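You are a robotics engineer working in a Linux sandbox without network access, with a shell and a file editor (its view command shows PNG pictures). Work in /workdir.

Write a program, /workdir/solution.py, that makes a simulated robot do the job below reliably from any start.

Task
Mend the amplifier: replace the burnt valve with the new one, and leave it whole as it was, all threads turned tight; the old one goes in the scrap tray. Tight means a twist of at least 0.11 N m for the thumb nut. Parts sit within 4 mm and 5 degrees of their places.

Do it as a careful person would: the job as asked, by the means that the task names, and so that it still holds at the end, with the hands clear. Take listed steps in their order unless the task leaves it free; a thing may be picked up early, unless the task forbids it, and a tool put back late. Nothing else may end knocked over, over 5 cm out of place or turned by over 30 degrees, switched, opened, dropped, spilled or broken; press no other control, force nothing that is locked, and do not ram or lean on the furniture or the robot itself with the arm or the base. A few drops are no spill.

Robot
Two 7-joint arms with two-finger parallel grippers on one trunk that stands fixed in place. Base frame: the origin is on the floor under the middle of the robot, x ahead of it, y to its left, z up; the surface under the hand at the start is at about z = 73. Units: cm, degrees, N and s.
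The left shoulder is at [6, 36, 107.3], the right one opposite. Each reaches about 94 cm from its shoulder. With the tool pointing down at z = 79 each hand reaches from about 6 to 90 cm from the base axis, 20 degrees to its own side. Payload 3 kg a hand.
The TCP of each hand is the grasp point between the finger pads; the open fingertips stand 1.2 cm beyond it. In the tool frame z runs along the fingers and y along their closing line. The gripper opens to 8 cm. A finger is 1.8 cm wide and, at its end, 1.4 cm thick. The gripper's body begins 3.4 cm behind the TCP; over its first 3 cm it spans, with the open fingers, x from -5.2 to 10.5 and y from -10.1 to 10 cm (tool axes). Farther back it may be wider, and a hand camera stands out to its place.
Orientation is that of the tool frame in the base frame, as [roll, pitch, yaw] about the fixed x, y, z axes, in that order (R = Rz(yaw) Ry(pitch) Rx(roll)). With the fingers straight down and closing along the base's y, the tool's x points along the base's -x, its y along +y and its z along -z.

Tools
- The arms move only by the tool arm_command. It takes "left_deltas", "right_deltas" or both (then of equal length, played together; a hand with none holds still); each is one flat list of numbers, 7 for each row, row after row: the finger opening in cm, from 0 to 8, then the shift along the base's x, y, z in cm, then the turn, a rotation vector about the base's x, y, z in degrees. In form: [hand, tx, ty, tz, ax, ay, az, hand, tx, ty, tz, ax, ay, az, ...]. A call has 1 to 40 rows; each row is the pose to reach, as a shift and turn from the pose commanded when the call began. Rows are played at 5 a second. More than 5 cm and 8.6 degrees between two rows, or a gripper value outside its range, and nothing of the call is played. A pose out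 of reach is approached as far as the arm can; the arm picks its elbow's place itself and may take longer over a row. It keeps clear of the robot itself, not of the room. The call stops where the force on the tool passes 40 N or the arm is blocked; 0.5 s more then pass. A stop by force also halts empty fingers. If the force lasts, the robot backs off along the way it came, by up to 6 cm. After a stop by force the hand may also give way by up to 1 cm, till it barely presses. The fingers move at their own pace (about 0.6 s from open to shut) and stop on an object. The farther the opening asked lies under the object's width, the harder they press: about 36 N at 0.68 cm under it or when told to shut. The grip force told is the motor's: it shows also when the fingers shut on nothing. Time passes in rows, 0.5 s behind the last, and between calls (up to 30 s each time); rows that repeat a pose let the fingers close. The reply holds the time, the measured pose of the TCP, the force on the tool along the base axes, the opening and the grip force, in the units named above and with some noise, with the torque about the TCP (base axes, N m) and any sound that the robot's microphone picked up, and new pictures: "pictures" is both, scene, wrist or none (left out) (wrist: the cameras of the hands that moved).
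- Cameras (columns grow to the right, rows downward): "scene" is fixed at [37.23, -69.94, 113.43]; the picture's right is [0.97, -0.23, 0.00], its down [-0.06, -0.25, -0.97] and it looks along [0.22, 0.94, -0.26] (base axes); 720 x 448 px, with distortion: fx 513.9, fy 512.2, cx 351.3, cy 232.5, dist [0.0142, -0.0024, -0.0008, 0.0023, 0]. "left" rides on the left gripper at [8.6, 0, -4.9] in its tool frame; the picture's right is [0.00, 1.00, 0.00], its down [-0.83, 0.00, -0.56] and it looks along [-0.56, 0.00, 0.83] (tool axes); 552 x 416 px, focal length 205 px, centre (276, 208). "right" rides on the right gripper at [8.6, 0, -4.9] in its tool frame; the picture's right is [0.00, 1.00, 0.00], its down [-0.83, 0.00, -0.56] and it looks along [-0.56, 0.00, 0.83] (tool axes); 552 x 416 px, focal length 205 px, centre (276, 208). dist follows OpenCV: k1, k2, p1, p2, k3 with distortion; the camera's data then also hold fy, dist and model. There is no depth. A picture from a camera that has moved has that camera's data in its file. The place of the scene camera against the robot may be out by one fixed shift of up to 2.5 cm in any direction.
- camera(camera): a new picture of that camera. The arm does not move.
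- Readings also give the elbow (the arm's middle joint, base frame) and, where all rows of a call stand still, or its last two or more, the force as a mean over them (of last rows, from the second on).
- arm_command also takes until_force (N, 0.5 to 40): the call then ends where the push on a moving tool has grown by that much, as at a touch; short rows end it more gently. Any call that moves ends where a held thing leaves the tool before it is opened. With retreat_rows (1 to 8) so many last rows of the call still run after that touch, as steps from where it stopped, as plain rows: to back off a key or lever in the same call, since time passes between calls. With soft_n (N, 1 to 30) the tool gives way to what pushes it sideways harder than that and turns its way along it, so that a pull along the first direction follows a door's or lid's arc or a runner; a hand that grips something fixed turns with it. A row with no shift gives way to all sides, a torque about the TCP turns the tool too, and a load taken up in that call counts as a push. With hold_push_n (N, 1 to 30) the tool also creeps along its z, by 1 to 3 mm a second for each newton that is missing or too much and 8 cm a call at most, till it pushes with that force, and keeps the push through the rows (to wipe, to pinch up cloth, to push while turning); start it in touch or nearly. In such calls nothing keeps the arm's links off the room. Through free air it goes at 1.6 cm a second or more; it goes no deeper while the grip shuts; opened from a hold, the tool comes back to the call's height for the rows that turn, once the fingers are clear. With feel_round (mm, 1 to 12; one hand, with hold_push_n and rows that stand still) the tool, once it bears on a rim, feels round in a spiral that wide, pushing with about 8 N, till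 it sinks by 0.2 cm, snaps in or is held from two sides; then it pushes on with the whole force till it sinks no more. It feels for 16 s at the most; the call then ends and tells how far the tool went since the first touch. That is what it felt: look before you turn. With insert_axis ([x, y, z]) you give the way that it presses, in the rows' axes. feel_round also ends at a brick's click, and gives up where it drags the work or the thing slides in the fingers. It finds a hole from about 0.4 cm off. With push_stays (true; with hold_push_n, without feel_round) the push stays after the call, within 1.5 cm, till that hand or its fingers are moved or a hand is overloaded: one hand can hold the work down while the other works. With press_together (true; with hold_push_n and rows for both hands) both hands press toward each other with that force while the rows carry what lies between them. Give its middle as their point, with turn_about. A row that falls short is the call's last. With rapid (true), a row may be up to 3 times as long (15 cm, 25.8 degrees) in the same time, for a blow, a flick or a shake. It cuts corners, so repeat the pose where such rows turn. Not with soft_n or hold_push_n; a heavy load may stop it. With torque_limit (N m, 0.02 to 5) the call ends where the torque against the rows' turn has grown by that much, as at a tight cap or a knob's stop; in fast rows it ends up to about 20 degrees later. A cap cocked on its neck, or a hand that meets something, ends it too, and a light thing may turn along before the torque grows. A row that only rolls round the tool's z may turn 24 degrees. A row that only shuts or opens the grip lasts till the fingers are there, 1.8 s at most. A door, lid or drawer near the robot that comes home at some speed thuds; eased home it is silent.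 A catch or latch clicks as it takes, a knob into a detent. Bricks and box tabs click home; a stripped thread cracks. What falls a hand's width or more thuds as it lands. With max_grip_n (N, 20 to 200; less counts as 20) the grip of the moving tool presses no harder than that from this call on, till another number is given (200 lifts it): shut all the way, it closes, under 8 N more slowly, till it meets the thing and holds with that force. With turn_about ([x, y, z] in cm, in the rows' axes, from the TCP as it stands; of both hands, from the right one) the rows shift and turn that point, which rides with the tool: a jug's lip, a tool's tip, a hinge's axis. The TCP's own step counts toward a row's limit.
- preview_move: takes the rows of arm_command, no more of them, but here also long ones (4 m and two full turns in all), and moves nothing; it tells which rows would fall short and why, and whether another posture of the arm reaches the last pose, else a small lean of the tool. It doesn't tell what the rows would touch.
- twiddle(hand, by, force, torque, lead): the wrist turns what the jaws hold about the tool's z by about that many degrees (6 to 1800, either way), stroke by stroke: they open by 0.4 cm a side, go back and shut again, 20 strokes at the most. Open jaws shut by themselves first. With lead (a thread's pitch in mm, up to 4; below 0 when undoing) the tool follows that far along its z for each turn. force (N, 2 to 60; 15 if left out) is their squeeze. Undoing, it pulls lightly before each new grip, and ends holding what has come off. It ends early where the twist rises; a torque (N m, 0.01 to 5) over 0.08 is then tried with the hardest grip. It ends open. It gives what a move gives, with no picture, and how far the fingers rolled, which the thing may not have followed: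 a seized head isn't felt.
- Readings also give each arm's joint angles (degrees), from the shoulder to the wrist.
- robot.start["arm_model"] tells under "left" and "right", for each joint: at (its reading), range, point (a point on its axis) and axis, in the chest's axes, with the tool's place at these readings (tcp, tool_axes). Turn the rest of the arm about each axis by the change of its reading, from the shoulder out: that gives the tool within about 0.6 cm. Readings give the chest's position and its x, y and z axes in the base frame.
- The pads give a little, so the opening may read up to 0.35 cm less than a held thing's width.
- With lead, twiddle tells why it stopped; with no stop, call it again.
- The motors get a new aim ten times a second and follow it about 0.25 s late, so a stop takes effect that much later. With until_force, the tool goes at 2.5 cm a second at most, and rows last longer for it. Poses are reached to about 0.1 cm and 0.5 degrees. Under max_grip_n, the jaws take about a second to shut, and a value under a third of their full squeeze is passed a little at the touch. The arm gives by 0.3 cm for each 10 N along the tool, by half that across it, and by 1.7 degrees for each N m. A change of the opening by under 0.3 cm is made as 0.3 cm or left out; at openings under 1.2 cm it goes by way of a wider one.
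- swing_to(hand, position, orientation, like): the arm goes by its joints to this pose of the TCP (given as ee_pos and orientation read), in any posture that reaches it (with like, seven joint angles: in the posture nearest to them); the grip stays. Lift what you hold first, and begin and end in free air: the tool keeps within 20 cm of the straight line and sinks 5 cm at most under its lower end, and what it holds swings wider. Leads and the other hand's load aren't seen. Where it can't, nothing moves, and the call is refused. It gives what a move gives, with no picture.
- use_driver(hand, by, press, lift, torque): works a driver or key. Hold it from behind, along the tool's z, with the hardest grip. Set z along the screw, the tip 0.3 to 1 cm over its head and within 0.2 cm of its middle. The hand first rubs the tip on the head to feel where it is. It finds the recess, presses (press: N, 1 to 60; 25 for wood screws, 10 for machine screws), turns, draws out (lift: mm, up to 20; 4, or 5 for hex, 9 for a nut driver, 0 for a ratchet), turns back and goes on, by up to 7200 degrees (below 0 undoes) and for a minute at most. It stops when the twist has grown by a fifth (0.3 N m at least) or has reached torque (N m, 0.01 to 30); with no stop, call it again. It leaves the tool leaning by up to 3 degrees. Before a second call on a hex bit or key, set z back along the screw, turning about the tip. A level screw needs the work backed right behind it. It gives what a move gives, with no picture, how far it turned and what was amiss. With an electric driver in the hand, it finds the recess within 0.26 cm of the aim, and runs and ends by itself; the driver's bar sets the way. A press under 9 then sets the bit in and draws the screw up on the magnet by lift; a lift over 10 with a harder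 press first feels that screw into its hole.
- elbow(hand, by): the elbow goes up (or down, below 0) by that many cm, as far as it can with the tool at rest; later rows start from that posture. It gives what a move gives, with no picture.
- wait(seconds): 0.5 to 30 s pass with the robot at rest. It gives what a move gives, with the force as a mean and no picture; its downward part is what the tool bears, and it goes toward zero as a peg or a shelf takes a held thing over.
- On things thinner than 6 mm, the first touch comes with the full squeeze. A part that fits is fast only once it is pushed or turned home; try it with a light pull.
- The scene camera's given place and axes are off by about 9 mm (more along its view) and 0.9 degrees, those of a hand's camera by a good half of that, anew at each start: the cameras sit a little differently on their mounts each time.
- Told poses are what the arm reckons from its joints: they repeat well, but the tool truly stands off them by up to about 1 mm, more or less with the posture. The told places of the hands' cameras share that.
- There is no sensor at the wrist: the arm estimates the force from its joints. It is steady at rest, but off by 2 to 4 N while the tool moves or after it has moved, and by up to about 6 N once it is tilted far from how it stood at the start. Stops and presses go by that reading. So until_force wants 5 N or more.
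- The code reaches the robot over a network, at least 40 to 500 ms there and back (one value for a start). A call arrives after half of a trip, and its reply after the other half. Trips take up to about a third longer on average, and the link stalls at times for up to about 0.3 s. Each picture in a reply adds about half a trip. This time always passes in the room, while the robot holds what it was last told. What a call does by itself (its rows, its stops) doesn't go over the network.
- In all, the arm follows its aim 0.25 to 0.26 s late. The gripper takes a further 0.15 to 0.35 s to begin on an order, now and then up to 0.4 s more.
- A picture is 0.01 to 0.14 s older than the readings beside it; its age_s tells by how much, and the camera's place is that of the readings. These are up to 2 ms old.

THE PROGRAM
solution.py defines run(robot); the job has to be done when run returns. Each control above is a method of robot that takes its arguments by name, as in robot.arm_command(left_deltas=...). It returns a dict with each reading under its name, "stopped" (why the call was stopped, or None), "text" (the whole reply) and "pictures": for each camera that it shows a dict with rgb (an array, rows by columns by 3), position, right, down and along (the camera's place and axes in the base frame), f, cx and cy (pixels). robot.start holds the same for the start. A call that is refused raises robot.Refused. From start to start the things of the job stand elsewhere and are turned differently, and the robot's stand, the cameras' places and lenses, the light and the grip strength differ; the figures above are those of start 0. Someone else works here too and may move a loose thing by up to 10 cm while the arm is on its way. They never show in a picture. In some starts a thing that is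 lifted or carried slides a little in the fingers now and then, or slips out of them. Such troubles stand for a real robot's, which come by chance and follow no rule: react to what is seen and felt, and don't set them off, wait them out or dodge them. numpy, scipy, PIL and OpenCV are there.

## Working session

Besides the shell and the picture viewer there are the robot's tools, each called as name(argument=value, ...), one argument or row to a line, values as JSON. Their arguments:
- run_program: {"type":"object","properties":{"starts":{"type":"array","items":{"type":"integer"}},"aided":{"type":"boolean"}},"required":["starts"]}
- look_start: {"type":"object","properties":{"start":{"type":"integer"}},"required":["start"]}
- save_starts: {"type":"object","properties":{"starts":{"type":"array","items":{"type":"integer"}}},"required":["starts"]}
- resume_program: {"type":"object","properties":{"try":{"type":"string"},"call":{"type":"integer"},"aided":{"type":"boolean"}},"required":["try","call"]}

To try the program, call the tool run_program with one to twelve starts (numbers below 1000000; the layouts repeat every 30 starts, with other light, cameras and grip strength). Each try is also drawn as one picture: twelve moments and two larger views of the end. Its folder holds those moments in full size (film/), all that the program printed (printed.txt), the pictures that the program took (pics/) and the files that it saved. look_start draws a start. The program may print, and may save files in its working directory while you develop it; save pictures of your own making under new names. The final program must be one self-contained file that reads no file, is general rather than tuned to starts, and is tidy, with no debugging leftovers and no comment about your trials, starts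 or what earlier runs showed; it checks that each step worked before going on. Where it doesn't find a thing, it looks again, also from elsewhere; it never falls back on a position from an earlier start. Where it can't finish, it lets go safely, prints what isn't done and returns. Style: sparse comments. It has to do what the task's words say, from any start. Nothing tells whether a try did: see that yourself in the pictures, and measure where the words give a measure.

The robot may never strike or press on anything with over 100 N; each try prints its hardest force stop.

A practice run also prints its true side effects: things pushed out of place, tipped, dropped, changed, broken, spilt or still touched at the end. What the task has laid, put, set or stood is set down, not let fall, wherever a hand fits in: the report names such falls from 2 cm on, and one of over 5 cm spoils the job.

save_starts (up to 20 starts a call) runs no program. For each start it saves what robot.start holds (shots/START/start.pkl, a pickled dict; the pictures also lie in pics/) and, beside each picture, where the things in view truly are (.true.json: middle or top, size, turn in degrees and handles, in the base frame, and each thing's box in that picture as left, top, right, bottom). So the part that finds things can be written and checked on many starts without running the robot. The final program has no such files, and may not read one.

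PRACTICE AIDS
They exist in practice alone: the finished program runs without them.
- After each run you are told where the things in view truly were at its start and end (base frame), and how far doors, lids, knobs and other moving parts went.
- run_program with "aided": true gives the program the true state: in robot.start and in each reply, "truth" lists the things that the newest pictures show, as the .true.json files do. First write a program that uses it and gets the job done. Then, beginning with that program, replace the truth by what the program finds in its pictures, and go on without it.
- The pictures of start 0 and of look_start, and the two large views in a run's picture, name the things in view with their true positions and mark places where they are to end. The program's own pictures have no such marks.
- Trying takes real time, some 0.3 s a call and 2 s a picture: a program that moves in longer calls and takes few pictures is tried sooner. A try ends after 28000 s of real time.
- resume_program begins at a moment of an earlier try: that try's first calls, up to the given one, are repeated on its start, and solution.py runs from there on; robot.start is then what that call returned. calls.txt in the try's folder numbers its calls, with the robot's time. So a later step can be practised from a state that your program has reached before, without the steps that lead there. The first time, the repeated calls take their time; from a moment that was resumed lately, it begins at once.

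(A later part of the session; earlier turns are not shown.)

```bash
cd /workdir && cat src/things.py src/arm.py
```

```text
# The things of the job

STUDS = corners(2.8, 8.8, 0)
SOCKETS = (-4.6, 1.2)
CHASSIS_MARKS = [("blue", 0.5, grid((-4, -1, 2, 5), (-11.6, 11.6), [CHASSIS])),
                 ("bench", -0.6, grid((-5, 0, 5), (-11, 0, 11), [CHASSIS]))]
CAGED_AMP = CHASSIS_MARKS + [("dark", 0.7, grid((-3, -2, 2, 3), (-6, -3, 0, 3, 6), [PLATE]))]
WHOLE_AMP = CAGED_AMP + [("brass", 1, around(STUDS, circle(0.5, 90.2, n=5)))]
OPEN_AMP = CHASSIS_MARKS + [("blue", 0.5, grid((-4.8, -3.8), np.linspace(-11, 11, 8), [CHASSIS])),
                            ("blue", -0.5, grid((-4, -1, 2, 5), (-13.6, 13.6), [CHASSIS])),
                            ("blue", -0.3, grid([-6.8], np.linspace(-11, 11, 8), [CHASSIS]))]
VALVE_CAP = np.vstack([circle(radius, 0) for radius in (0.3, 0.6, 0.9)])
LYING = spin(Y, 90)

SHARE = attrgetter("share")
Grasp = namedtuple("Grasp", "pose opening width cost handy tip askew", defaults=(0.0, False, 0.0, 0.0))


def stud_marks(nuts, caged):
    """The marks of the four studs, each with its nut or bare."""
    inner, outer = [], []
    for nut in nuts:
        stud = level(nut.seat, 0)
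        if nut.fitted:
            inner.append(stud + circle(0.8, 89.5, 90.2, n=12))
            outer.append(stud + circle(1.25, 89.5, 90.2, n=12))
        else:
            inner.append(stud + circle(0.18, 88.9, 89.35, 89.8, n=8))
            outer.append(stud + np.vstack([circle(0.42, 89.4, 89.9, n=8), circle(0.15, 90.15, n=8)]))
        if not caged:
            inner.append(stud + circle(0.3, 83, 85, 87, 88.4, n=8))
            outer.append(stud + circle(0.65, 83, 85, 87, 88.4, n=8))
    return [("olive", 1, np.vstack(inner)), ("olive", -0.5, np.vstack(outer))]


def nut_pixel(view, top):
    """Where the view shows the middle of a nut's top that is expected near this point, or None."""
    if not view.inside(view.project(top), 15):
        return None
    place, alike = search(view, NUT.marks, top - 0.425 * UP, 2.4, 0.2, [0])
    found, share = fit(view, lambda n: [level(n, top[2]) + circle(n[2], 0)], [*place.xy, 1.0], np.array([0.5, 0.5, 0.1]))
    return view.project(level(found, top[2])) if alike > 0.5 and share > 0.75 else None


class Look(namedtuple("Look", "height marks pieces grasps colours tilt period step sharp least slack",
                      defaults=(None, (), np.eye(3), 180, 0.8, True, (0.6, 0.4), None))):
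    """How a thing looks in one way of resting, with its origin `height` above the support."""

    def pose(self, place, floor):
        return place.pose(floor + self.height) @ frame(0, self.tilt)

    def outlines(self, pose):
        return [carry(pose, piece) for piece in self.pieces]

    def refine(self, view, place, floor):
        numbers, share = fit(view, lambda n: self.outlines(self.pose(Place(n, n[2]), floor)), [*place.xy, place.yaw],
                             np.array([0.5, 0.5, 4.0]), self.colours, self.sharp)
        return Sighting(self, Place(numbers, numbers[2] if self.period else 0), floor, share)

    def spot(self, view, centre, radius, floor=BENCH, allowed=None, yaws=None):
        """A sighting within a radius of a centre, or None."""
        yaws, refused = np.arange(0, self.period or 1, 10.0) if yaws is None else yaws, []

        def open_to(centres):
            ok = allowed(centres) if allowed else np.ones(len(centres), bool)
            for xy in refused:
                ok &= norm(centres[:, :2] - xy, axis=1) > 2
            return ok

        for _ in range(3):
            place, alike = search(view, self.marks, level(centre, floor + self.height), radius, self.step, yaws, open_to)
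            if alike < self.least[0]:
                break
            seen = self.refine(view, place, floor) if self.pieces else Sighting(self, place, floor, alike)
            if seen.share > self.least[1] and apart(seen.place.xy, place.xy) < 2:
                return seen
            refused.append(place.xy)
        return None

    def held(self, view, pose):
        """The pose of the thing near the one expected between the fingers, or None."""
        def shifted(n):
            return start @ frame(n[:3], Rotation.from_rotvec(n[3:], degrees=True).as_matrix())

        best, most = None, 0.45
        for dx, dz, tilt in sorted(product((0, -0.3, 0.3, -0.6, 0.6), (0, -0.3, -0.6, 0.3), (0, -12, 12)), key=norm):
            start = frame(dz * UP) @ pose @ frame(dx * X, spin(Y, tilt))
            numbers, share = fit(view, lambda n: self.outlines(shifted(n)), np.zeros(6),
                                 np.array([0.5, 0.1, 0.5, 1, 5, 1]), self.colours)
            if share > most:
                best, most = shifted(numbers), share
            if most > 0.72:
                break
        return best


class Sighting(namedtuple("Sighting", "look place floor share")):
    @property
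    def pose(self):
        return self.look.pose(self.place, self.floor)

    @property
    def pos(self):
        return self.pose[:3, 3]

    def again(self, view):
        """The same thing as another view shows it, or None if it has gone from here."""
        look, here = self.look, self.place.pose(self.pos[2])
        marks = [(name, weight, points[view.inside(view.project(carry(here, points)))])
                 for name, weight, points in look.marks]
        place, alike = search(view, [mark for mark in marks if len(mark[2])] or look.marks, self.pos, 0.8, look.step,
                              self.place.yaw + np.array([-5, 0, 5] if look.period and look.pieces else [0]))
        if alike < look.least[0]:
            return None
        if not look.pieces:
            return self if apart(place.xy, self.pos) < 0.8 else None
        seen = max((look.refine(view, start, self.floor) for start in (place, self.place)), key=SHARE)
        return seen if seen.share > 0.75 * look.least[1] and not differ(seen.pose, self.pose, 1.0, 15) else None

    def hand_pose(self, grasp):
        return self.place.pose(self.floor) @ grasp.pose


def resting_nut(views, rough):
    """The way of resting and the place that explain a nut's views best."""
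    patches = [Patch(view, rough.pos) for view in views]

    def sighting(look, n):
        pose = look.pose(Place(n, n[2]), rough.floor)
        faces = [carry(pose, face) for face in NUT_FACES]
        return Sighting(look, Place(n, n[2]), rough.floor, np.mean([patch.agreement(faces) for patch in patches]))

    def climb(look, yaw):
        ways = np.diag([1, 1, 70.0])[:3 if look.period else 2]
        best = sighting(look, [*rough.place.xy, yaw])
        for step in np.repeat((0.2, 0.1, 0.05), 3):
            here = np.array([*best.place.xy, best.place.yaw])
            best = max(best, *(sighting(look, here + step * way) for way in (*ways, *-ways)), key=SHARE)
        return best

    return max((climb(look, yaw) for look in RESTING_NUTS for yaw in range(0, look.period or 1, 45)), key=SHARE)


def nut_grasps():
    return [Grasp(frame(1.42 * UP, upright(yaw)), 3.0, 1.88, handy=True) for yaw in range(0, 360, 15)]


def tipping_grasps(height, turn, yaws=(0,)):
    """Leaning grasps from which the wrist turns the nut's top upward, and plain ones to take it out of a corner."""
    grasps = []
    for yaw, (flip, share) in product(yaws, ((0, 0.66), (180, 0.34))):
        for tip in (turn, 0):
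            lean = spin(Y, share * tip)
            inward = lean @ [-0.7, 0, 0.7] if tip else UP
            corner = lean @ [0.9 * bool(tip), 0, -1.2]
            pos = height * UP - inward * (height - 0.12) / inward[2] - corner
            pose = frame(0, spin(UP, yaw)) @ frame(pos, lean @ upright(flip))
            grasps.append(Grasp(pose, 3.0, 1.88, 0.6 * (not tip), tip=tip if flip else -tip))
    return grasps


def bar_grasps(z, opening, width):
    return [Grasp(frame([dx, 0, z], upright(flip)), opening, width, 0.3 * bool(dx or flip), not (dx or flip))
            for dx, flip in product((0, -2, 2), (0, 180))]


def valve_grasps():
    grasps = []
    for along, flip, skew, roll in product((-2.1, -1, 0, 1, 2, 3), (0, 180), (0, -10, 10, -20, 20, -30, 30, -40, 40),
                                           (0, -12, 12)):
        handy = not grasps
        rot = spin(UP, skew) @ spin(X, roll) @ upright(flip)
        askew = (3.3 + 1.8 * abs(np.sin(np.radians(skew)))) / np.cos(np.radians(skew)) - 3.3
        cost = 0.3 * (not handy) + 0.004 * abs(skew) + 0.015 * abs(roll) + 0.02 * abs(along)
        pose = frame([along, 0, 1.55] - rot[:, 2] * (0.7 if roll else 0), rot)
        grasps.append(Grasp(pose, 4.3 + askew, 3.05, cost, handy, askew=askew))
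    return grasps


NUT_BODY = np.vstack([circle(0.98, -0.425, 0.425), circle(0.58, -0.875)])
NUT_FACES = [circle(0.98, -0.425, 0.425), circle(0.55, -0.875, -0.425), circle(0.98, 0.425), circle(0.98, -0.425),
             circle(0.55, -0.875), circle(0.25, 0.425), circle(0.25, -0.875)]
NUT = Look(0.875, [("brass", 1, circle(0.62, 0.425, n=8)), ("brass", -0.6, circle(1.25, 0.425, n=12)),
                   ("brass", -0.15, circle(0, 0.425, n=1))],
           [NUT_BODY, circle(0.24, 0.425), circle(0.98, 0.425)], nut_grasps(),
           period=0, step=0.3, least=(0.4, 0.5), slack=(0.35, 7))
ANY_NUT = Look(0.8, [("olive", 1, circle(0.55, 0, n=10)), ("olive", -0.7, circle(1.6, 0, n=12))], [],
               period=0, step=0.3, least=(0.55, 0))
RESTING_NUTS = [NUT, ANY_NUT._replace(height=0.425, tilt=spin(Y, 180), grasps=tipping_grasps(0.425, 73, range(0, 360, 30))),
                ANY_NUT._replace(height=1.0, tilt=spin(Y, 53), period=360, grasps=tipping_grasps(1.0, 53)),
                ANY_NUT._replace(height=0.98, tilt=spin(Y, 90), period=360, grasps=tipping_grasps(0.98, 70))]

CAGE = Look(9.7, [("dark", 1, grid(np.linspace(-9.5, 9.5, 8), (-3.5, -1.8, 1.8, 3.5), [0])),
                  ("dark", -0.5, border(10.6, 4.6, 0)), ("light", 0.2, grid((-3, -1.5, 0, 1.5, 3), [0], [2.9]))],
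            [corners(10, 4, 0)], bar_grasps(12.2, 4.0, 0.92), ("dark",), least=(0.55, 0.35), slack=(0.25, 1.5))
DAMPER = Look(1.5, [("red", 1, grid(np.linspace(-4.6, 4.6, 6), (-1.6, 0, 1.6), [0])),
                    ("red", -0.7, border(5.6, 2.6, 0))],
              [corners(5, 2, 0, -1.5)], bar_grasps(1.4, 5.5, 3.94), ("red",), least=(0.7, 0.5), slack=(0.2, 2))
TRAY = Look(3.2, [("orange", 1, np.vstack([border(5.8, 3.8, 0), border(5.2, 3.2, 0)])),
                  ("orange", -0.5, border(6.9, 4.9, 0))],
            [np.vstack([corners(6.25, 3.6, 0, -3.1), corners(5.6, 4.25, 0, -3.1)])],
            colours=("orange",), least=(0.4, 0.45))

BESIDE_VALVE = np.vstack([grid((-2.5, -1, 0.5, 2, 3.5), (-2.3, 2.3), [0]), grid((-5.6, 5.6), (-1, 0, 1), [0])])
VALVE = Look(1.55, [("brown", 1, grid((-2.8, -2.1, -1.4), (-1, 0, 1), [0])),
                    ("grey", 1, grid((0.3, 1.2, 2.1, 3), (-0.7, 0, 0.7), [0])), ("bench", 0.7, BESIDE_VALVE)],
             [circle(1.53, -3.2, -1.0), np.vstack([circle(1.17, -1.0, 3.4), circle(0.6, 4.2)])], valve_grasps(),
             ("brown", "other"), LYING, 360, sharp=False, least=(0.7, 0.36))
BURNT = Look(1.55, [("black", 1, grid((-2.8, -1.6, -0.4, 0.8, 2), (-1, 0, 1), [0])),
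                    ("light", 0.7, grid((3.5, 3.9), (-0.6, 0, 0.6), [0])), ("bench", 1, BESIDE_VALVE)],
             [np.vstack([circle(1.53, -3.2, -1.0), circle(1.42, 2.8)]),
              np.vstack([circle(1.42, 3.2), circle(1.0, 4.3)])],
             VALVE.grasps, ("black", "light"), LYING, 360, sharp=False, least=(0.76, 0.56))
STANDING_VALVE = Look(4.4, [], [], [Grasp(frame(6.65 * UP, upright(0)), 4.4, 2.9)])

CAGE_BODY = np.vstack([border(10, 4, -9.7), corners(10, 4, 0, -9.7), grid((-6, -2, 2, 6), [0], [-9.7])])
DAMPER_BODY = np.vstack([border(5, 2, -1.5), corners(5, 2, 0, -1.5)])
VALVE_BODY = np.vstack([circle(1.55, -3.2, -1.0, n=12), circle(1.45, 1.2, 3.5, n=12), circle(0.9, -4.4, 4.4, n=6)])


class Part:
    """A movable thing: the arm that fits it, its seat on the amplifier (x, y, yaw, floor), and where it is."""

    def __init__(self, name, look, body, arm, seat=None, parking=None, yaws=(0, 45, -45, 90, -90, 135, -135, 180)):
        self.name, self.look, self.body, self.arm = name, look, body, arm
        self.seat, self.parking, self.yaws = seat, parking, yaws
        self.fitted, self.near, self.berth, self.yaw = seat is not None, None, None, seat[2] if seat else 0.0

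    def spot(self, view, centre, radius, floor=BENCH, allowed=None):
        seen = self.look.spot(view, centre, radius, floor, allowed)
        if seen and self.look.period == 180:
            seen.place.yaw = self.yaw + wrap(seen.place.yaw - self.yaw, 180)
        return seen


class Load:
    """A part in the fingers: its pose in the tool's frame, and the attitude to lay it down in."""

    def __init__(self, part, look, grasp=None):
        self.part, self.look, self.grasp = part, look, grasp or look.grasps[0]
        self.pose = inv(self.grasp.pose) @ look.pose(Place([0, 0]), 0)
        self.attitude = self.grasp.pose[:3, :3] @ spin(Y, self.grasp.tip) @ self.pose[:3, :3]

    def lowest(self, rot):
        return (carry(self.pose, self.part.body) @ rot.T)[:, 2].min()

    def hand_for(self, pose):
        return split(pose @ inv(self.pose))

    def laid_at(self, place):
        """The part's pose when it is laid on the bench at this place."""
        return place.pose(BENCH - (self.part.body @ self.attitude[2]).min()) @ frame(0, self.attitude)


# The arms

class Arm:
    def __init__(self, robot, side):
        self.robot, self.side = robot, side
        self.sign = 1 if side == "left" else -1
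        self.shoulder = np.array([6, 36 * self.sign])
        self.amp, self.load, self.sounds = None, None, ""
        picture = self.read(robot.start, anew=True)["pictures"][side]
        self.opening = min(self.gap, 8.0)
        self.mount = np.concatenate([camera_axes(picture) @ (picture["position"] - self.pos), np.zeros(3)])

    def read(self, reply, anew=False):
        self.pos = np.array(reply[self.side + "_ee_pos"], float)
        self.rot = Rotation.from_euler("xyz", reply[self.side + "_orientation"], degrees=True).as_matrix()
        self.gap, self.roll = reply[self.side + "_finger_gap"], reply[self.side + "_joint angles"][6]
        self.sounds += "".join(line for line in reply["text"].splitlines() if line.startswith("heard"))
        if anew:
            self.aim, self.aim_rot = self.pos, self.rot
        return reply

    @property
    def pose(self):
        return frame(self.pos, self.rot)

    def bearing(self, pos):
        return heading(pos[:2] - self.shoulder)

    def facing(self, pos, roll):
        """The upright hand whose last joint stands at about this angle."""
        return upright(self.bearing(pos) + self.sign * roll)

    def strain(self, pos, rot):
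        """How awkward a pose is: about 1 where the arm no longer reaches it."""
        roll = wrap(self.sign * (heading(rot[:, 1]) - 90 - self.bearing(pos)) + 45) - 45
        reach = apart(pos - 20 * rot[:, 2], self.shoulder)
        return (0.1 * max(0, roll - 100, -170 - roll) + 0.001 * abs(roll + 30)
                + 0.2 * max(0, reach - 76) + 0.02 * max(0, 42 - reach))

    def ranked(self, grasps, pose_of, obstacles):
        """The grasps in order of the room they leave and of their ease."""
        def cost(grasp):
            pose = pose_of(grasp)
            room = clearance(obstacles, carry(pose, hand(grasp.opening)))
            return grasp.cost + self.strain(*split(pose)) + (room < 0.1) - min(room, 0.7)
        return sorted(grasps, key=cost)

    def deltas(self, poses):
        rows = []
        for opening, pos, rot in poses:
            turn = Rotation.from_matrix(rot @ self.aim_rot.T).as_rotvec(degrees=True)
            rows += [float(x) for x in (opening, *(pos - self.aim), *turn)]
        return {self.side + "_deltas": rows}

    def reaches(self, pos, rot):
        rows = self.path(level(pos, ABOVE), rot, 4.0)[::-2][::-1] + [(self.opening, pos, rot)]
        return "every row is in reach" in self.robot.preview_move(**self.deltas(rows))["text"]

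    def play(self, poses, **options):
        reply = self.robot.arm_command(**self.deltas(poses), pictures="none", **options)
        self.opening, self.aim, self.aim_rot = poses[-1]
        self.read(reply, anew=bool(reply["stopped"]) or "hold_push_n" in options)
        if self.load and (self.gap < self.load.grasp.width - 0.6 or "left the" in (reply["stopped"] or "")):
            part, self.load = self.load.part, None
            part.near = self.pos
            raise Setback(f"the {part.name} slipped out of the fingers")
        return reply

    def path(self, pos, rot, step):
        """Rows to a pose, rolling the way that keeps the wrist within its range."""
        rel = self.aim_rot.T @ rot
        quat = Rotation.from_matrix(rel).as_quat()
        roll = np.degrees(2 * np.arctan2(quat[2], quat[3]))
        wrist = self.roll - self.sign * (self.bearing(pos) - self.bearing(self.pos))
        roll = min(roll + 360.0 * np.arange(-2, 3), key=lambda r: abs(wrist - self.sign * r + 45) + 0.1 * abs(r))
        swing = Rotation.from_matrix(rel @ spin(UP, -roll)).as_rotvec()
        shift, tilt = pos - self.aim, np.degrees(norm(swing))
        per_row = 20 if tilt < 0.01 and norm(shift) < 0.001 else 8
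        n = max(1, int(np.ceil(max(norm(shift) / step, np.hypot(tilt, roll) / per_row))))
        return [(self.opening, self.aim + shift * t,
                 self.aim_rot @ Rotation.from_rotvec(swing * t).as_matrix() @ spin(UP, roll * t))
                for t in np.arange(1, n + 1) / n]

    def move(self, pos, rot=None, step=None, **options):
        """Go straight to a pose; tells whether something stopped it."""
        step = step or (2.5 if self.load else 4.0)
        rows = self.path(np.array(pos, float), self.aim_rot if rot is None else rot, step)
        rows.append(rows[-1])
        return any(self.play(rows[k:k + 40], **options)["stopped"] for k in range(0, len(rows), 40))

    def go(self, pos, rot=None, step=None):
        """A move through free air, which has to arrive."""
        rot = self.aim_rot if rot is None else rot
        for slack in ((0.4, 1.6), (0.8, 4)):
            if self.move(pos, rot, step):
                break
            if not differ(self.pose, frame(pos, rot), *slack):
                return
            self.aim, self.aim_rot = self.pos, self.rot
        raise Setback(f"the {self.side} hand did not get where it was sent")

    def rise(self):
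        """Up till the hand and its load clear everything on the bench."""
        z = ABOVE
        if self.load:
            z = max(z, 91.8 - self.load.lowest(self.aim_rot))
        if self.aim[2] < z - 0.2:
            self.go(level(self.aim, z), step=2.0 if self.load else 3.0)
        return z

    def travel(self, pos, rot, opening=None):
        over = max(self.rise(), pos[2])
        if opening and not self.load:
            self.opening = opening
        self.go(level(pos, over), rot)
        if pos[2] < over:
            self.go(pos)

    def hover(self, place):
        """Bring the camera over a place, as far as the arm reaches."""
        out = level(place + 5 * X, 0) - level(self.shoulder, 0)
        self.travel(level(self.shoulder, 97) + out * np.clip(norm(out), 40, 75) / norm(out), upright(0), 8.0)

    def trim(self):
        """Take out the sideways error that a move has left."""
        error = level(self.aim - self.pos, 0)
        if norm(error) > 0.05:
            self.go(self.aim + error)

    def touch(self, z, force=7.0, step=0.25):
        """Sink to z or to the first touch; gives the height of the touch, or None."""
        return self.pos[2] if self.move(level(self.aim, z), step=step, until_force=force) else None

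    def reach_down(self, z):
        touched = self.touch(z, step=0.45)
        if touched is not None and touched > z + 0.25:
            raise Setback("the fingers met something on their way down")

    def grip(self, load):
        self.play([(max(0.0, load.grasp.width - 1.3), self.aim, self.aim_rot)] * 3)
        if not -0.3 < self.gap - load.grasp.width < 0.3 + load.grasp.askew:
            self.release(load.grasp.opening)
            raise Setback(f"the fingers did not get hold of the {load.part.name}")
        self.load = load

    def release(self, opening):
        self.load = None
        self.play([(opening, self.aim, self.aim_rot)] * 2)

    def strokes(self, count, way, axis):
        """Turn a nut off (way 1) or on (way -1) in wide wrist strokes that follow its thread."""
        rolls = np.linspace(-130, 100, 11)[::way * self.sign]
        heights = np.clip(self.aim[2] + way * 0.051 * np.linspace(0, count, 10 * count + 1), 90.3, 90.82)
        for k in range(count):
            zs = heights[10 * k:10 * k + 11]
            rows = [(1.1 if way > 0 else 1.45, level(axis, z), self.facing(axis, q)) for z, q in zip(zs, rolls)]
            rows.append(rows[-1])
            if k < count - 1:
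                rows += [(2.8, level(axis, zs[-1]), self.facing(axis, q)) for q in (*rolls[::-1], rolls[0])]
            if self.play(rows)["stopped"]:
                raise Setback("the hand was stopped while turning a nut")

    def stroke_start(self, way, axis):
        return self.facing(axis, -130 if way * self.sign > 0 else 100)

    def look(self):
        return View(self.robot.camera(camera=self.side)["pictures"][self.side], self.pos, self.mount)

    def rest(self):
        pos = np.array([45, 46.0 * self.sign, 108])
        if norm(self.aim - pos) < 1:
            return
        try:
            self.travel(pos, upright(0), 8.0)
        except Setback:
            self.read(self.robot.swing_to(hand=self.side, position=list(pos), orientation=[180, 0, 180],
                                          like=[10, 0, 0, 110, 0, 70, 10]), anew=True)
```

```bash
cd /workdir && sed -n 1,300p src/job.py
```

```text
# The job

TRIES = 6
LOOKOUTS = ((-14, -10), (-14, 14), (4, -24), (4, 24), (-10, -42), (-10, 44), (16, -10), (16, 12))
MEETING = np.array([45, 0, 102.0])
BASE_GRIP, SIDEWAYS = MEETING - 4.4 * UP, spin(X, 90) @ upright(90)
PROBES = np.vstack([np.zeros(3), circle(0.25, 0, n=4), circle(0.5, 0, n=8)])


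class Job:
    def __init__(self, robot):
        self.robot = robot
        self.left, self.right = Arm(robot, "left"), Arm(robot, "right")
        self.nuts = [Part("thumb nut", ANY_NUT, NUT_BODY, self.left if y > 0 else self.right, (x, y, 0, PLATE),
                          (-16, 6 + 1.2 * y + x)) for x, y, _ in sorted(STUDS, key=lambda stud: -stud[1])]
        self.cage = Part("valve cage", CAGE, CAGE_BODY, self.left, (0, 0, -90, 79.2), (-1, 29), (-90,))
        self.damper = Part("valve damper", DAMPER, DAMPER_BODY, self.left, (0, -1.7, -90, 86.5), (-16, 30), (0, -90))
        self.burnt = Part("burnt valve", BURNT, VALVE_BODY, self.right, parking=(-17, -14))
        self.valve = Part("new valve", VALVE, VALVE_BODY, self.right, parking=(-17, -14))
        self.tray = Part("scrap tray", TRAY, None, self.right, parking=(6, -20))
        self.burnt.fitted, self.socket = True, None

    def steps(self):
        return [("find the amplifier with the left hand", self.calibrate, self.left),
                ("find the amplifier with the right hand", self.calibrate, self.right),
                *[("take a thumb nut off", self.take_off, nut) for nut in self.nuts[::-1]],
                ("take the cage off", self.take_off, self.cage),
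                ("take the damper off", self.take_off, self.damper),
                ("put the burnt valve in the scrap tray", self.scrap, self.burnt),
                ("plug the new valve in", self.plug_in, self.valve),
                ("put the damper back", self.put_back, self.damper),
                ("put the cage back", self.put_back, self.cage),
                *[("turn a thumb nut tight", self.screw_on, nut) for nut in self.nuts]]

    def attempt(self, step, *what):
        for tried in range(TRIES):
            try:
                if tried:
                    self.settle()
                step(*what)
                return True
            except (Setback, self.robot.Refused) as trouble:
                print(f"Setback: {trouble}")
        return False

    def settle(self):
        """Let things come to rest, and get both hands empty and clear."""
        reply = self.robot.wait(seconds=3)
        for arm in (self.left, self.right):
            arm.read(reply, anew=True)
            if not arm.load:
                arm.release(min(8.0, max(arm.opening, arm.gap + 1.0)))
            arm.rise()
        for arm in (self.right, self.left):
            if arm.load:
                self.put_aside(arm)

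    def finish(self):
        self.settle()
        self.left.rest()
        self.right.rest()

    def other(self, arm):
        return self.right if arm is self.left else self.left

    def use(self, arm):
        self.other(arm).rest()
        return arm

    # Finding things

    def rough_amp(self, arm):
        for y in (9, -8, 26):
            self.use(arm).travel(np.array([52, y, 110.0]), upright(0), 8.0)
            place, alike = search(arm.look(), WHOLE_AMP, [62, 5, 0], 35, 0.8, np.arange(-24, 25, 4.0))
            if alike > 0.65:
                return place
        raise Setback("the amplifier is not to be seen")

    def calibrate(self, arm):
        """Work out the amplifier's place and the camera's mounting from the nuts, seen from several sides."""
        amp = self.rough_amp(arm)
        middle = amp.at(0, 6 * arm.sign, 98)
        poses = [(amp.at(-14, y * arm.sign, 106), upright(0)) for y in (26, 10)]
        sights = []
        for pos, rot in poses + [(middle, arm.facing(middle, roll)) for roll in (95, 20, -55, -130)]:
            self.use(arm).travel(pos, rot, 8.0)
            view = arm.look()
            sights += [(view, stud, pixel) for stud in STUDS
                       if (pixel := nut_pixel(view, amp.at(*stud[:2], 90.2))) is not None]

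        def misses(n):
            out = [0.6 * (n[:6] - arm.mount), [5 * (n[9] - 90.2)]]
            for view, stud, pixel in sights:
                view.remount(n[:6])
                out.append(view.project(Place(n[6:8], n[8]).at(*stud[:2], n[9])) - pixel)
            return np.concatenate(out)

        solved = least_squares(misses, [*arm.mount, *amp.xy, amp.yaw, 90.2], loss="soft_l1", f_scale=0.4)
        if len(sights) < 9 or np.median(np.abs(solved.fun[7:])) > 0.5:
            raise Setback("the thumb nuts were not seen well enough")
        arm.mount, arm.amp = solved.x[:6], Place(solved.x[6:8], solved.x[8])

    def check_amp(self, arm):
        """Look whether the amplifier has moved, and follow it; gives the view."""
        amp = arm.amp
        self.use(arm).travel(amp.at(0, 0, 97), upright(amp.yaw), 8.0)
        view = arm.look()
        marks = stud_marks(self.nuts, self.cage.fitted)
        place, alike = search(view, marks, amp.at(), 1.0, 0.15, amp.yaw + np.arange(-3, 3.1))
        if alike < 0.45:
            rough, _ = search(view, CAGED_AMP if self.cage.fitted else OPEN_AMP, amp.at(), 13, 0.6,
                              amp.yaw + np.arange(-45, 46, 3.0))
            place, alike = search(view, marks, rough.at(), 2.0, 0.15, rough.yaw + np.arange(-6, 6.1))
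        if alike < 0.35:
            raise Setback("the amplifier's studs are not to be seen")
        if differ(amp.pose(), place.pose(), 0.3, 1.5):
            for each in (self.left, self.right):
                each.amp = Place.of(place.pose() @ inv(amp.pose()) @ each.amp.pose())
            return self.check_amp(arm)
        return view

    def blocks(self, arm, part):
        """The tall things that the hand has to clear while it handles a part."""
        amp = arm.amp
        blocks = [Block(amp, (-5.7, 10.8), (-12.6, 12.6), CHASSIS), Block(amp, (-7.5, -5), (-12.6, 12.6), 77.6),
                  Block(amp, (-4, 4), (-10, 10), PLATE), Block(amp, (4, 10.8), (-10, 10), 88),
                  Block(amp, (22, 60), (-200, 200), 95)]
        blocks += [Block(Place(amp.at(*nut.seat[:2])), (-half, half), (-half, half), 90.2)
                   for nut in self.nuts for half in [1.0 if nut.fitted else 0.3]]
        if self.cage.fitted:
            blocks.append(Block(amp, (-0.6, 0.6), (-4.5, 4.5), 91.9))
        elif part is not self.cage and self.cage.berth:
            blocks.append(Block(self.cage.berth, (-10, 10), (-4, 4), 85.7))
        return blocks

    def spot(self, arm, view, part, centre, radius):
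        """The best sighting of a part on any of the surfaces it may rest on, or None."""
        taken = [nut.near for nut in self.nuts if nut is not part and nut.near is not None] * (part in self.nuts)

        def on(floor):
            def allowed(centres):
                x, y, _ = np.abs(arm.amp.local(centres) - [2.55 * (floor != PLATE), 0, 0]).T
                ok = (x < 4) & (y < 10) if floor == PLATE else ((x < 8.3) & (y < 12.6)) == (floor != BENCH)
                for pos in taken:
                    ok &= norm(centres - pos, axis=1) > 1.6
                return ok
            return allowed

        floors = [BENCH] + ([part.seat[3]] if part.seat else []) + [CHASSIS] * (part in self.nuts)
        for floor in floors[::-1] if part.fitted else floors:
            if seen := part.spot(view, centre, radius, floor, on(floor)):
                return seen
        return None

    def find(self, part):
        """Look round till a part is seen from above; gives the arm that is there, its view and the sighting."""
        amp = part.arm.amp
        first = amp.at(*part.seat[:2]) if part.fitted else amp.at(*part.parking) if part.near is None else part.near
        for place in [first] + sorted((amp.at(*xy) for xy in LOOKOUTS), key=lambda place: apart(place, first)):
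            for _ in range(3):
                arm = min((part.arm, self.other(part.arm)),
                          key=lambda arm: max(apart(place, arm.shoulder), 77) if part is not self.tray else 0)
                self.use(arm).hover(place)
                view = arm.look()
                seen = self.spot(arm, view, part, place, 2.5) or self.spot(arm, view, part, place, 24)
                if not seen:
                    break
                if apart(seen.pos, place) < 6:
                    part.near, part.yaw = seen.pos, seen.place.yaw
                    return arm, view, seen
                place = seen.pos
        raise Setback(f"the {part.name} is not to be found")

    # Picking up and laying down

    def inspect(self, arm, view, rough, obstacles):
        """Look at a nut from two more sides to tell which way up it rests."""
        def above(grasp):
            return frame(8 * UP) @ rough.hand_pose(grasp)

        views, sides = [view], arm.ranked(NUT.grasps, above, obstacles)
        second = next(side for side in sides if differ(side.pose, sides[0].pose, 1, 55))
        for side in (second, sides[0]):
            arm.travel(*split(above(side)), side.opening)
            views.append(arm.look())
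        seen = resting_nut(views, rough)
        if seen.share < 0.5:
            raise Setback("what looked like a thumb nut is not one, or has moved")
        return seen

    def pick(self, part):
        """Take a part from where it rests, in the best grasp there is room for; gives the arm that holds it."""
        arm, view, seen = self.find(part)
        obstacles = [] if part.seat and seen.floor == part.seat[3] and part not in self.nuts else self.blocks(arm, part)
        if seen.floor == BENCH:
            obstacles.append(Clutter(view, [carry(seen.pose, part.body)]))
        if part in self.nuts:
            seen = self.inspect(arm, view, seen, obstacles)
        grasps = arm.ranked(seen.look.grasps, seen.hand_pose, obstacles)
        grasp = next((grasp for grasp in grasps[:8] if arm.reaches(*split(seen.hand_pose(grasp)))), grasps[0])
        for height in (7.0, 3.5):
            pos, rot = split(seen.hand_pose(grasp))
            if height > 5:
                arm.travel(pos + height * UP, rot, grasp.opening)
            else:
                arm.go(pos + height * UP, rot, 2.0)
            closer = seen.again(arm.look())
            if not closer:
                raise Setback(f"the {part.name} is no longer where it was seen")
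            seen = closer if height > 5 else seen
        arm.trim()
        arm.reach_down(pos[2])
        arm.grip(Load(part, seen.look, grasp))
        part.fitted = False
        if seen.floor == BENCH:
            part.berth = seen.place
        arm.go(arm.aim + 2.5 * UP, step=0.7)
        arm.rise()
        return arm

    def fetch(self, part):
        """Get a part into its own arm's fingers the way it is fitted, laying it out anew where that is needed."""
        for _ in range(TRIES):
            arm = self.pick(part)
            if arm is part.arm and arm.load.grasp.handy:
                return arm
            self.put_aside(arm)
        raise Setback(f"the {part.name} could not be laid out for a good grasp")

    def check_hold(self, arm):
        """Look whether the load has slid in the fingers, and follow it; tells whether it has."""
        load = arm.load
        seen = load.look.held(arm.look(), arm.pose @ load.pose) if load.look.slack else None
        slid = seen is not None and differ(seen, arm.pose @ load.pose, *load.look.slack)
        if slid:
            load.pose = inv(arm.pose) @ seen
        return slid

    def free_place(self, arm, load):
        """The bare stretch of bench nearest to a part's parking place where the hand can lay it."""
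        part = load.part
        for xy in (part.parking, *LOOKOUTS[:4]):
            wish = arm.amp.at(*xy, BENCH)
            self.use(arm).hover(wish)
            obstacles = self.blocks(arm, part) + [Clutter(arm.look())]
            span = np.arange(-15, 15.1, 1.5)
            options = [(0.05 * apart(centre, wish) + 0.02 * k, Place(centre, yaw))
                       for centre in wish + grid(span, span, [0]) for k, yaw in enumerate(part.yaws)
                       if centre[0] > 39 and apart(centre, part.arm.shoulder) < 72]
            best = None
            for cost, place in sorted(options, key=lambda option: option[0]):
                if best and cost > best[0]:
                    break
                pose = load.laid_at(place)
                pos, rot = load.hand_for(pose)
                cost += arm.strain(pos, rot) + part.arm.strain(place.at(), upright(place.yaw))
                footprint = carry(pose, part.body) * [1, 1, 0] + BENCH * UP
                if (cost < (best or [1.8])[0] and clearance(obstacles, footprint) > 2.8
                        and clearance(obstacles, carry(frame(pos, rot), HAND)) > 0.6 and arm.reaches(pos, rot)):
                    best = cost, place
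            if best:
                return best[1]
        raise Setback(f"there is no room to lay the {part.name} down")

    def put_aside(self, arm):
        part = arm.load.part
        if arm is self.left and arm.load.look is STANDING_VALVE:
            arm = self.pass_to_right()
        self.check_hold(arm)
        load = arm.load
        if part is not self.cage:
            part.berth = self.free_place(arm, load)
        pos, rot = load.hand_for(load.laid_at(part.berth))
        self.use(arm).travel(pos + 4.5 * UP, rot)
        touched = arm.touch(pos[2] - 0.8, step=0.4)
        if touched is not None and touched > pos[2] + 1.2:
            arm.rise()
            if part is self.cage:
                part.berth = Place(part.berth.at(-3, -2), part.berth.yaw)
            raise Setback(f"the {part.name} met something on its way down")
        arm.release(load.grasp.opening)
        part.near, part.yaw = part.berth.at(z=BENCH + 1), part.berth.yaw
        arm.go(arm.aim + 4 * UP, step=1.2)

    # Stripping and rebuilding

    def take_off(self, part):
        arm = part.arm
        if part.fitted:
            self.check_amp(arm)
        if part is self.cage and not part.berth:
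            part.berth = self.free_place(arm, Load(part, CAGE))
        self.put_aside(self.unscrew(part) if part.fitted and part in self.nuts else self.pick(part))

    def unscrew(self, nut):
        arm = nut.arm
        axis = arm.amp.at(*nut.seat[:2])
```

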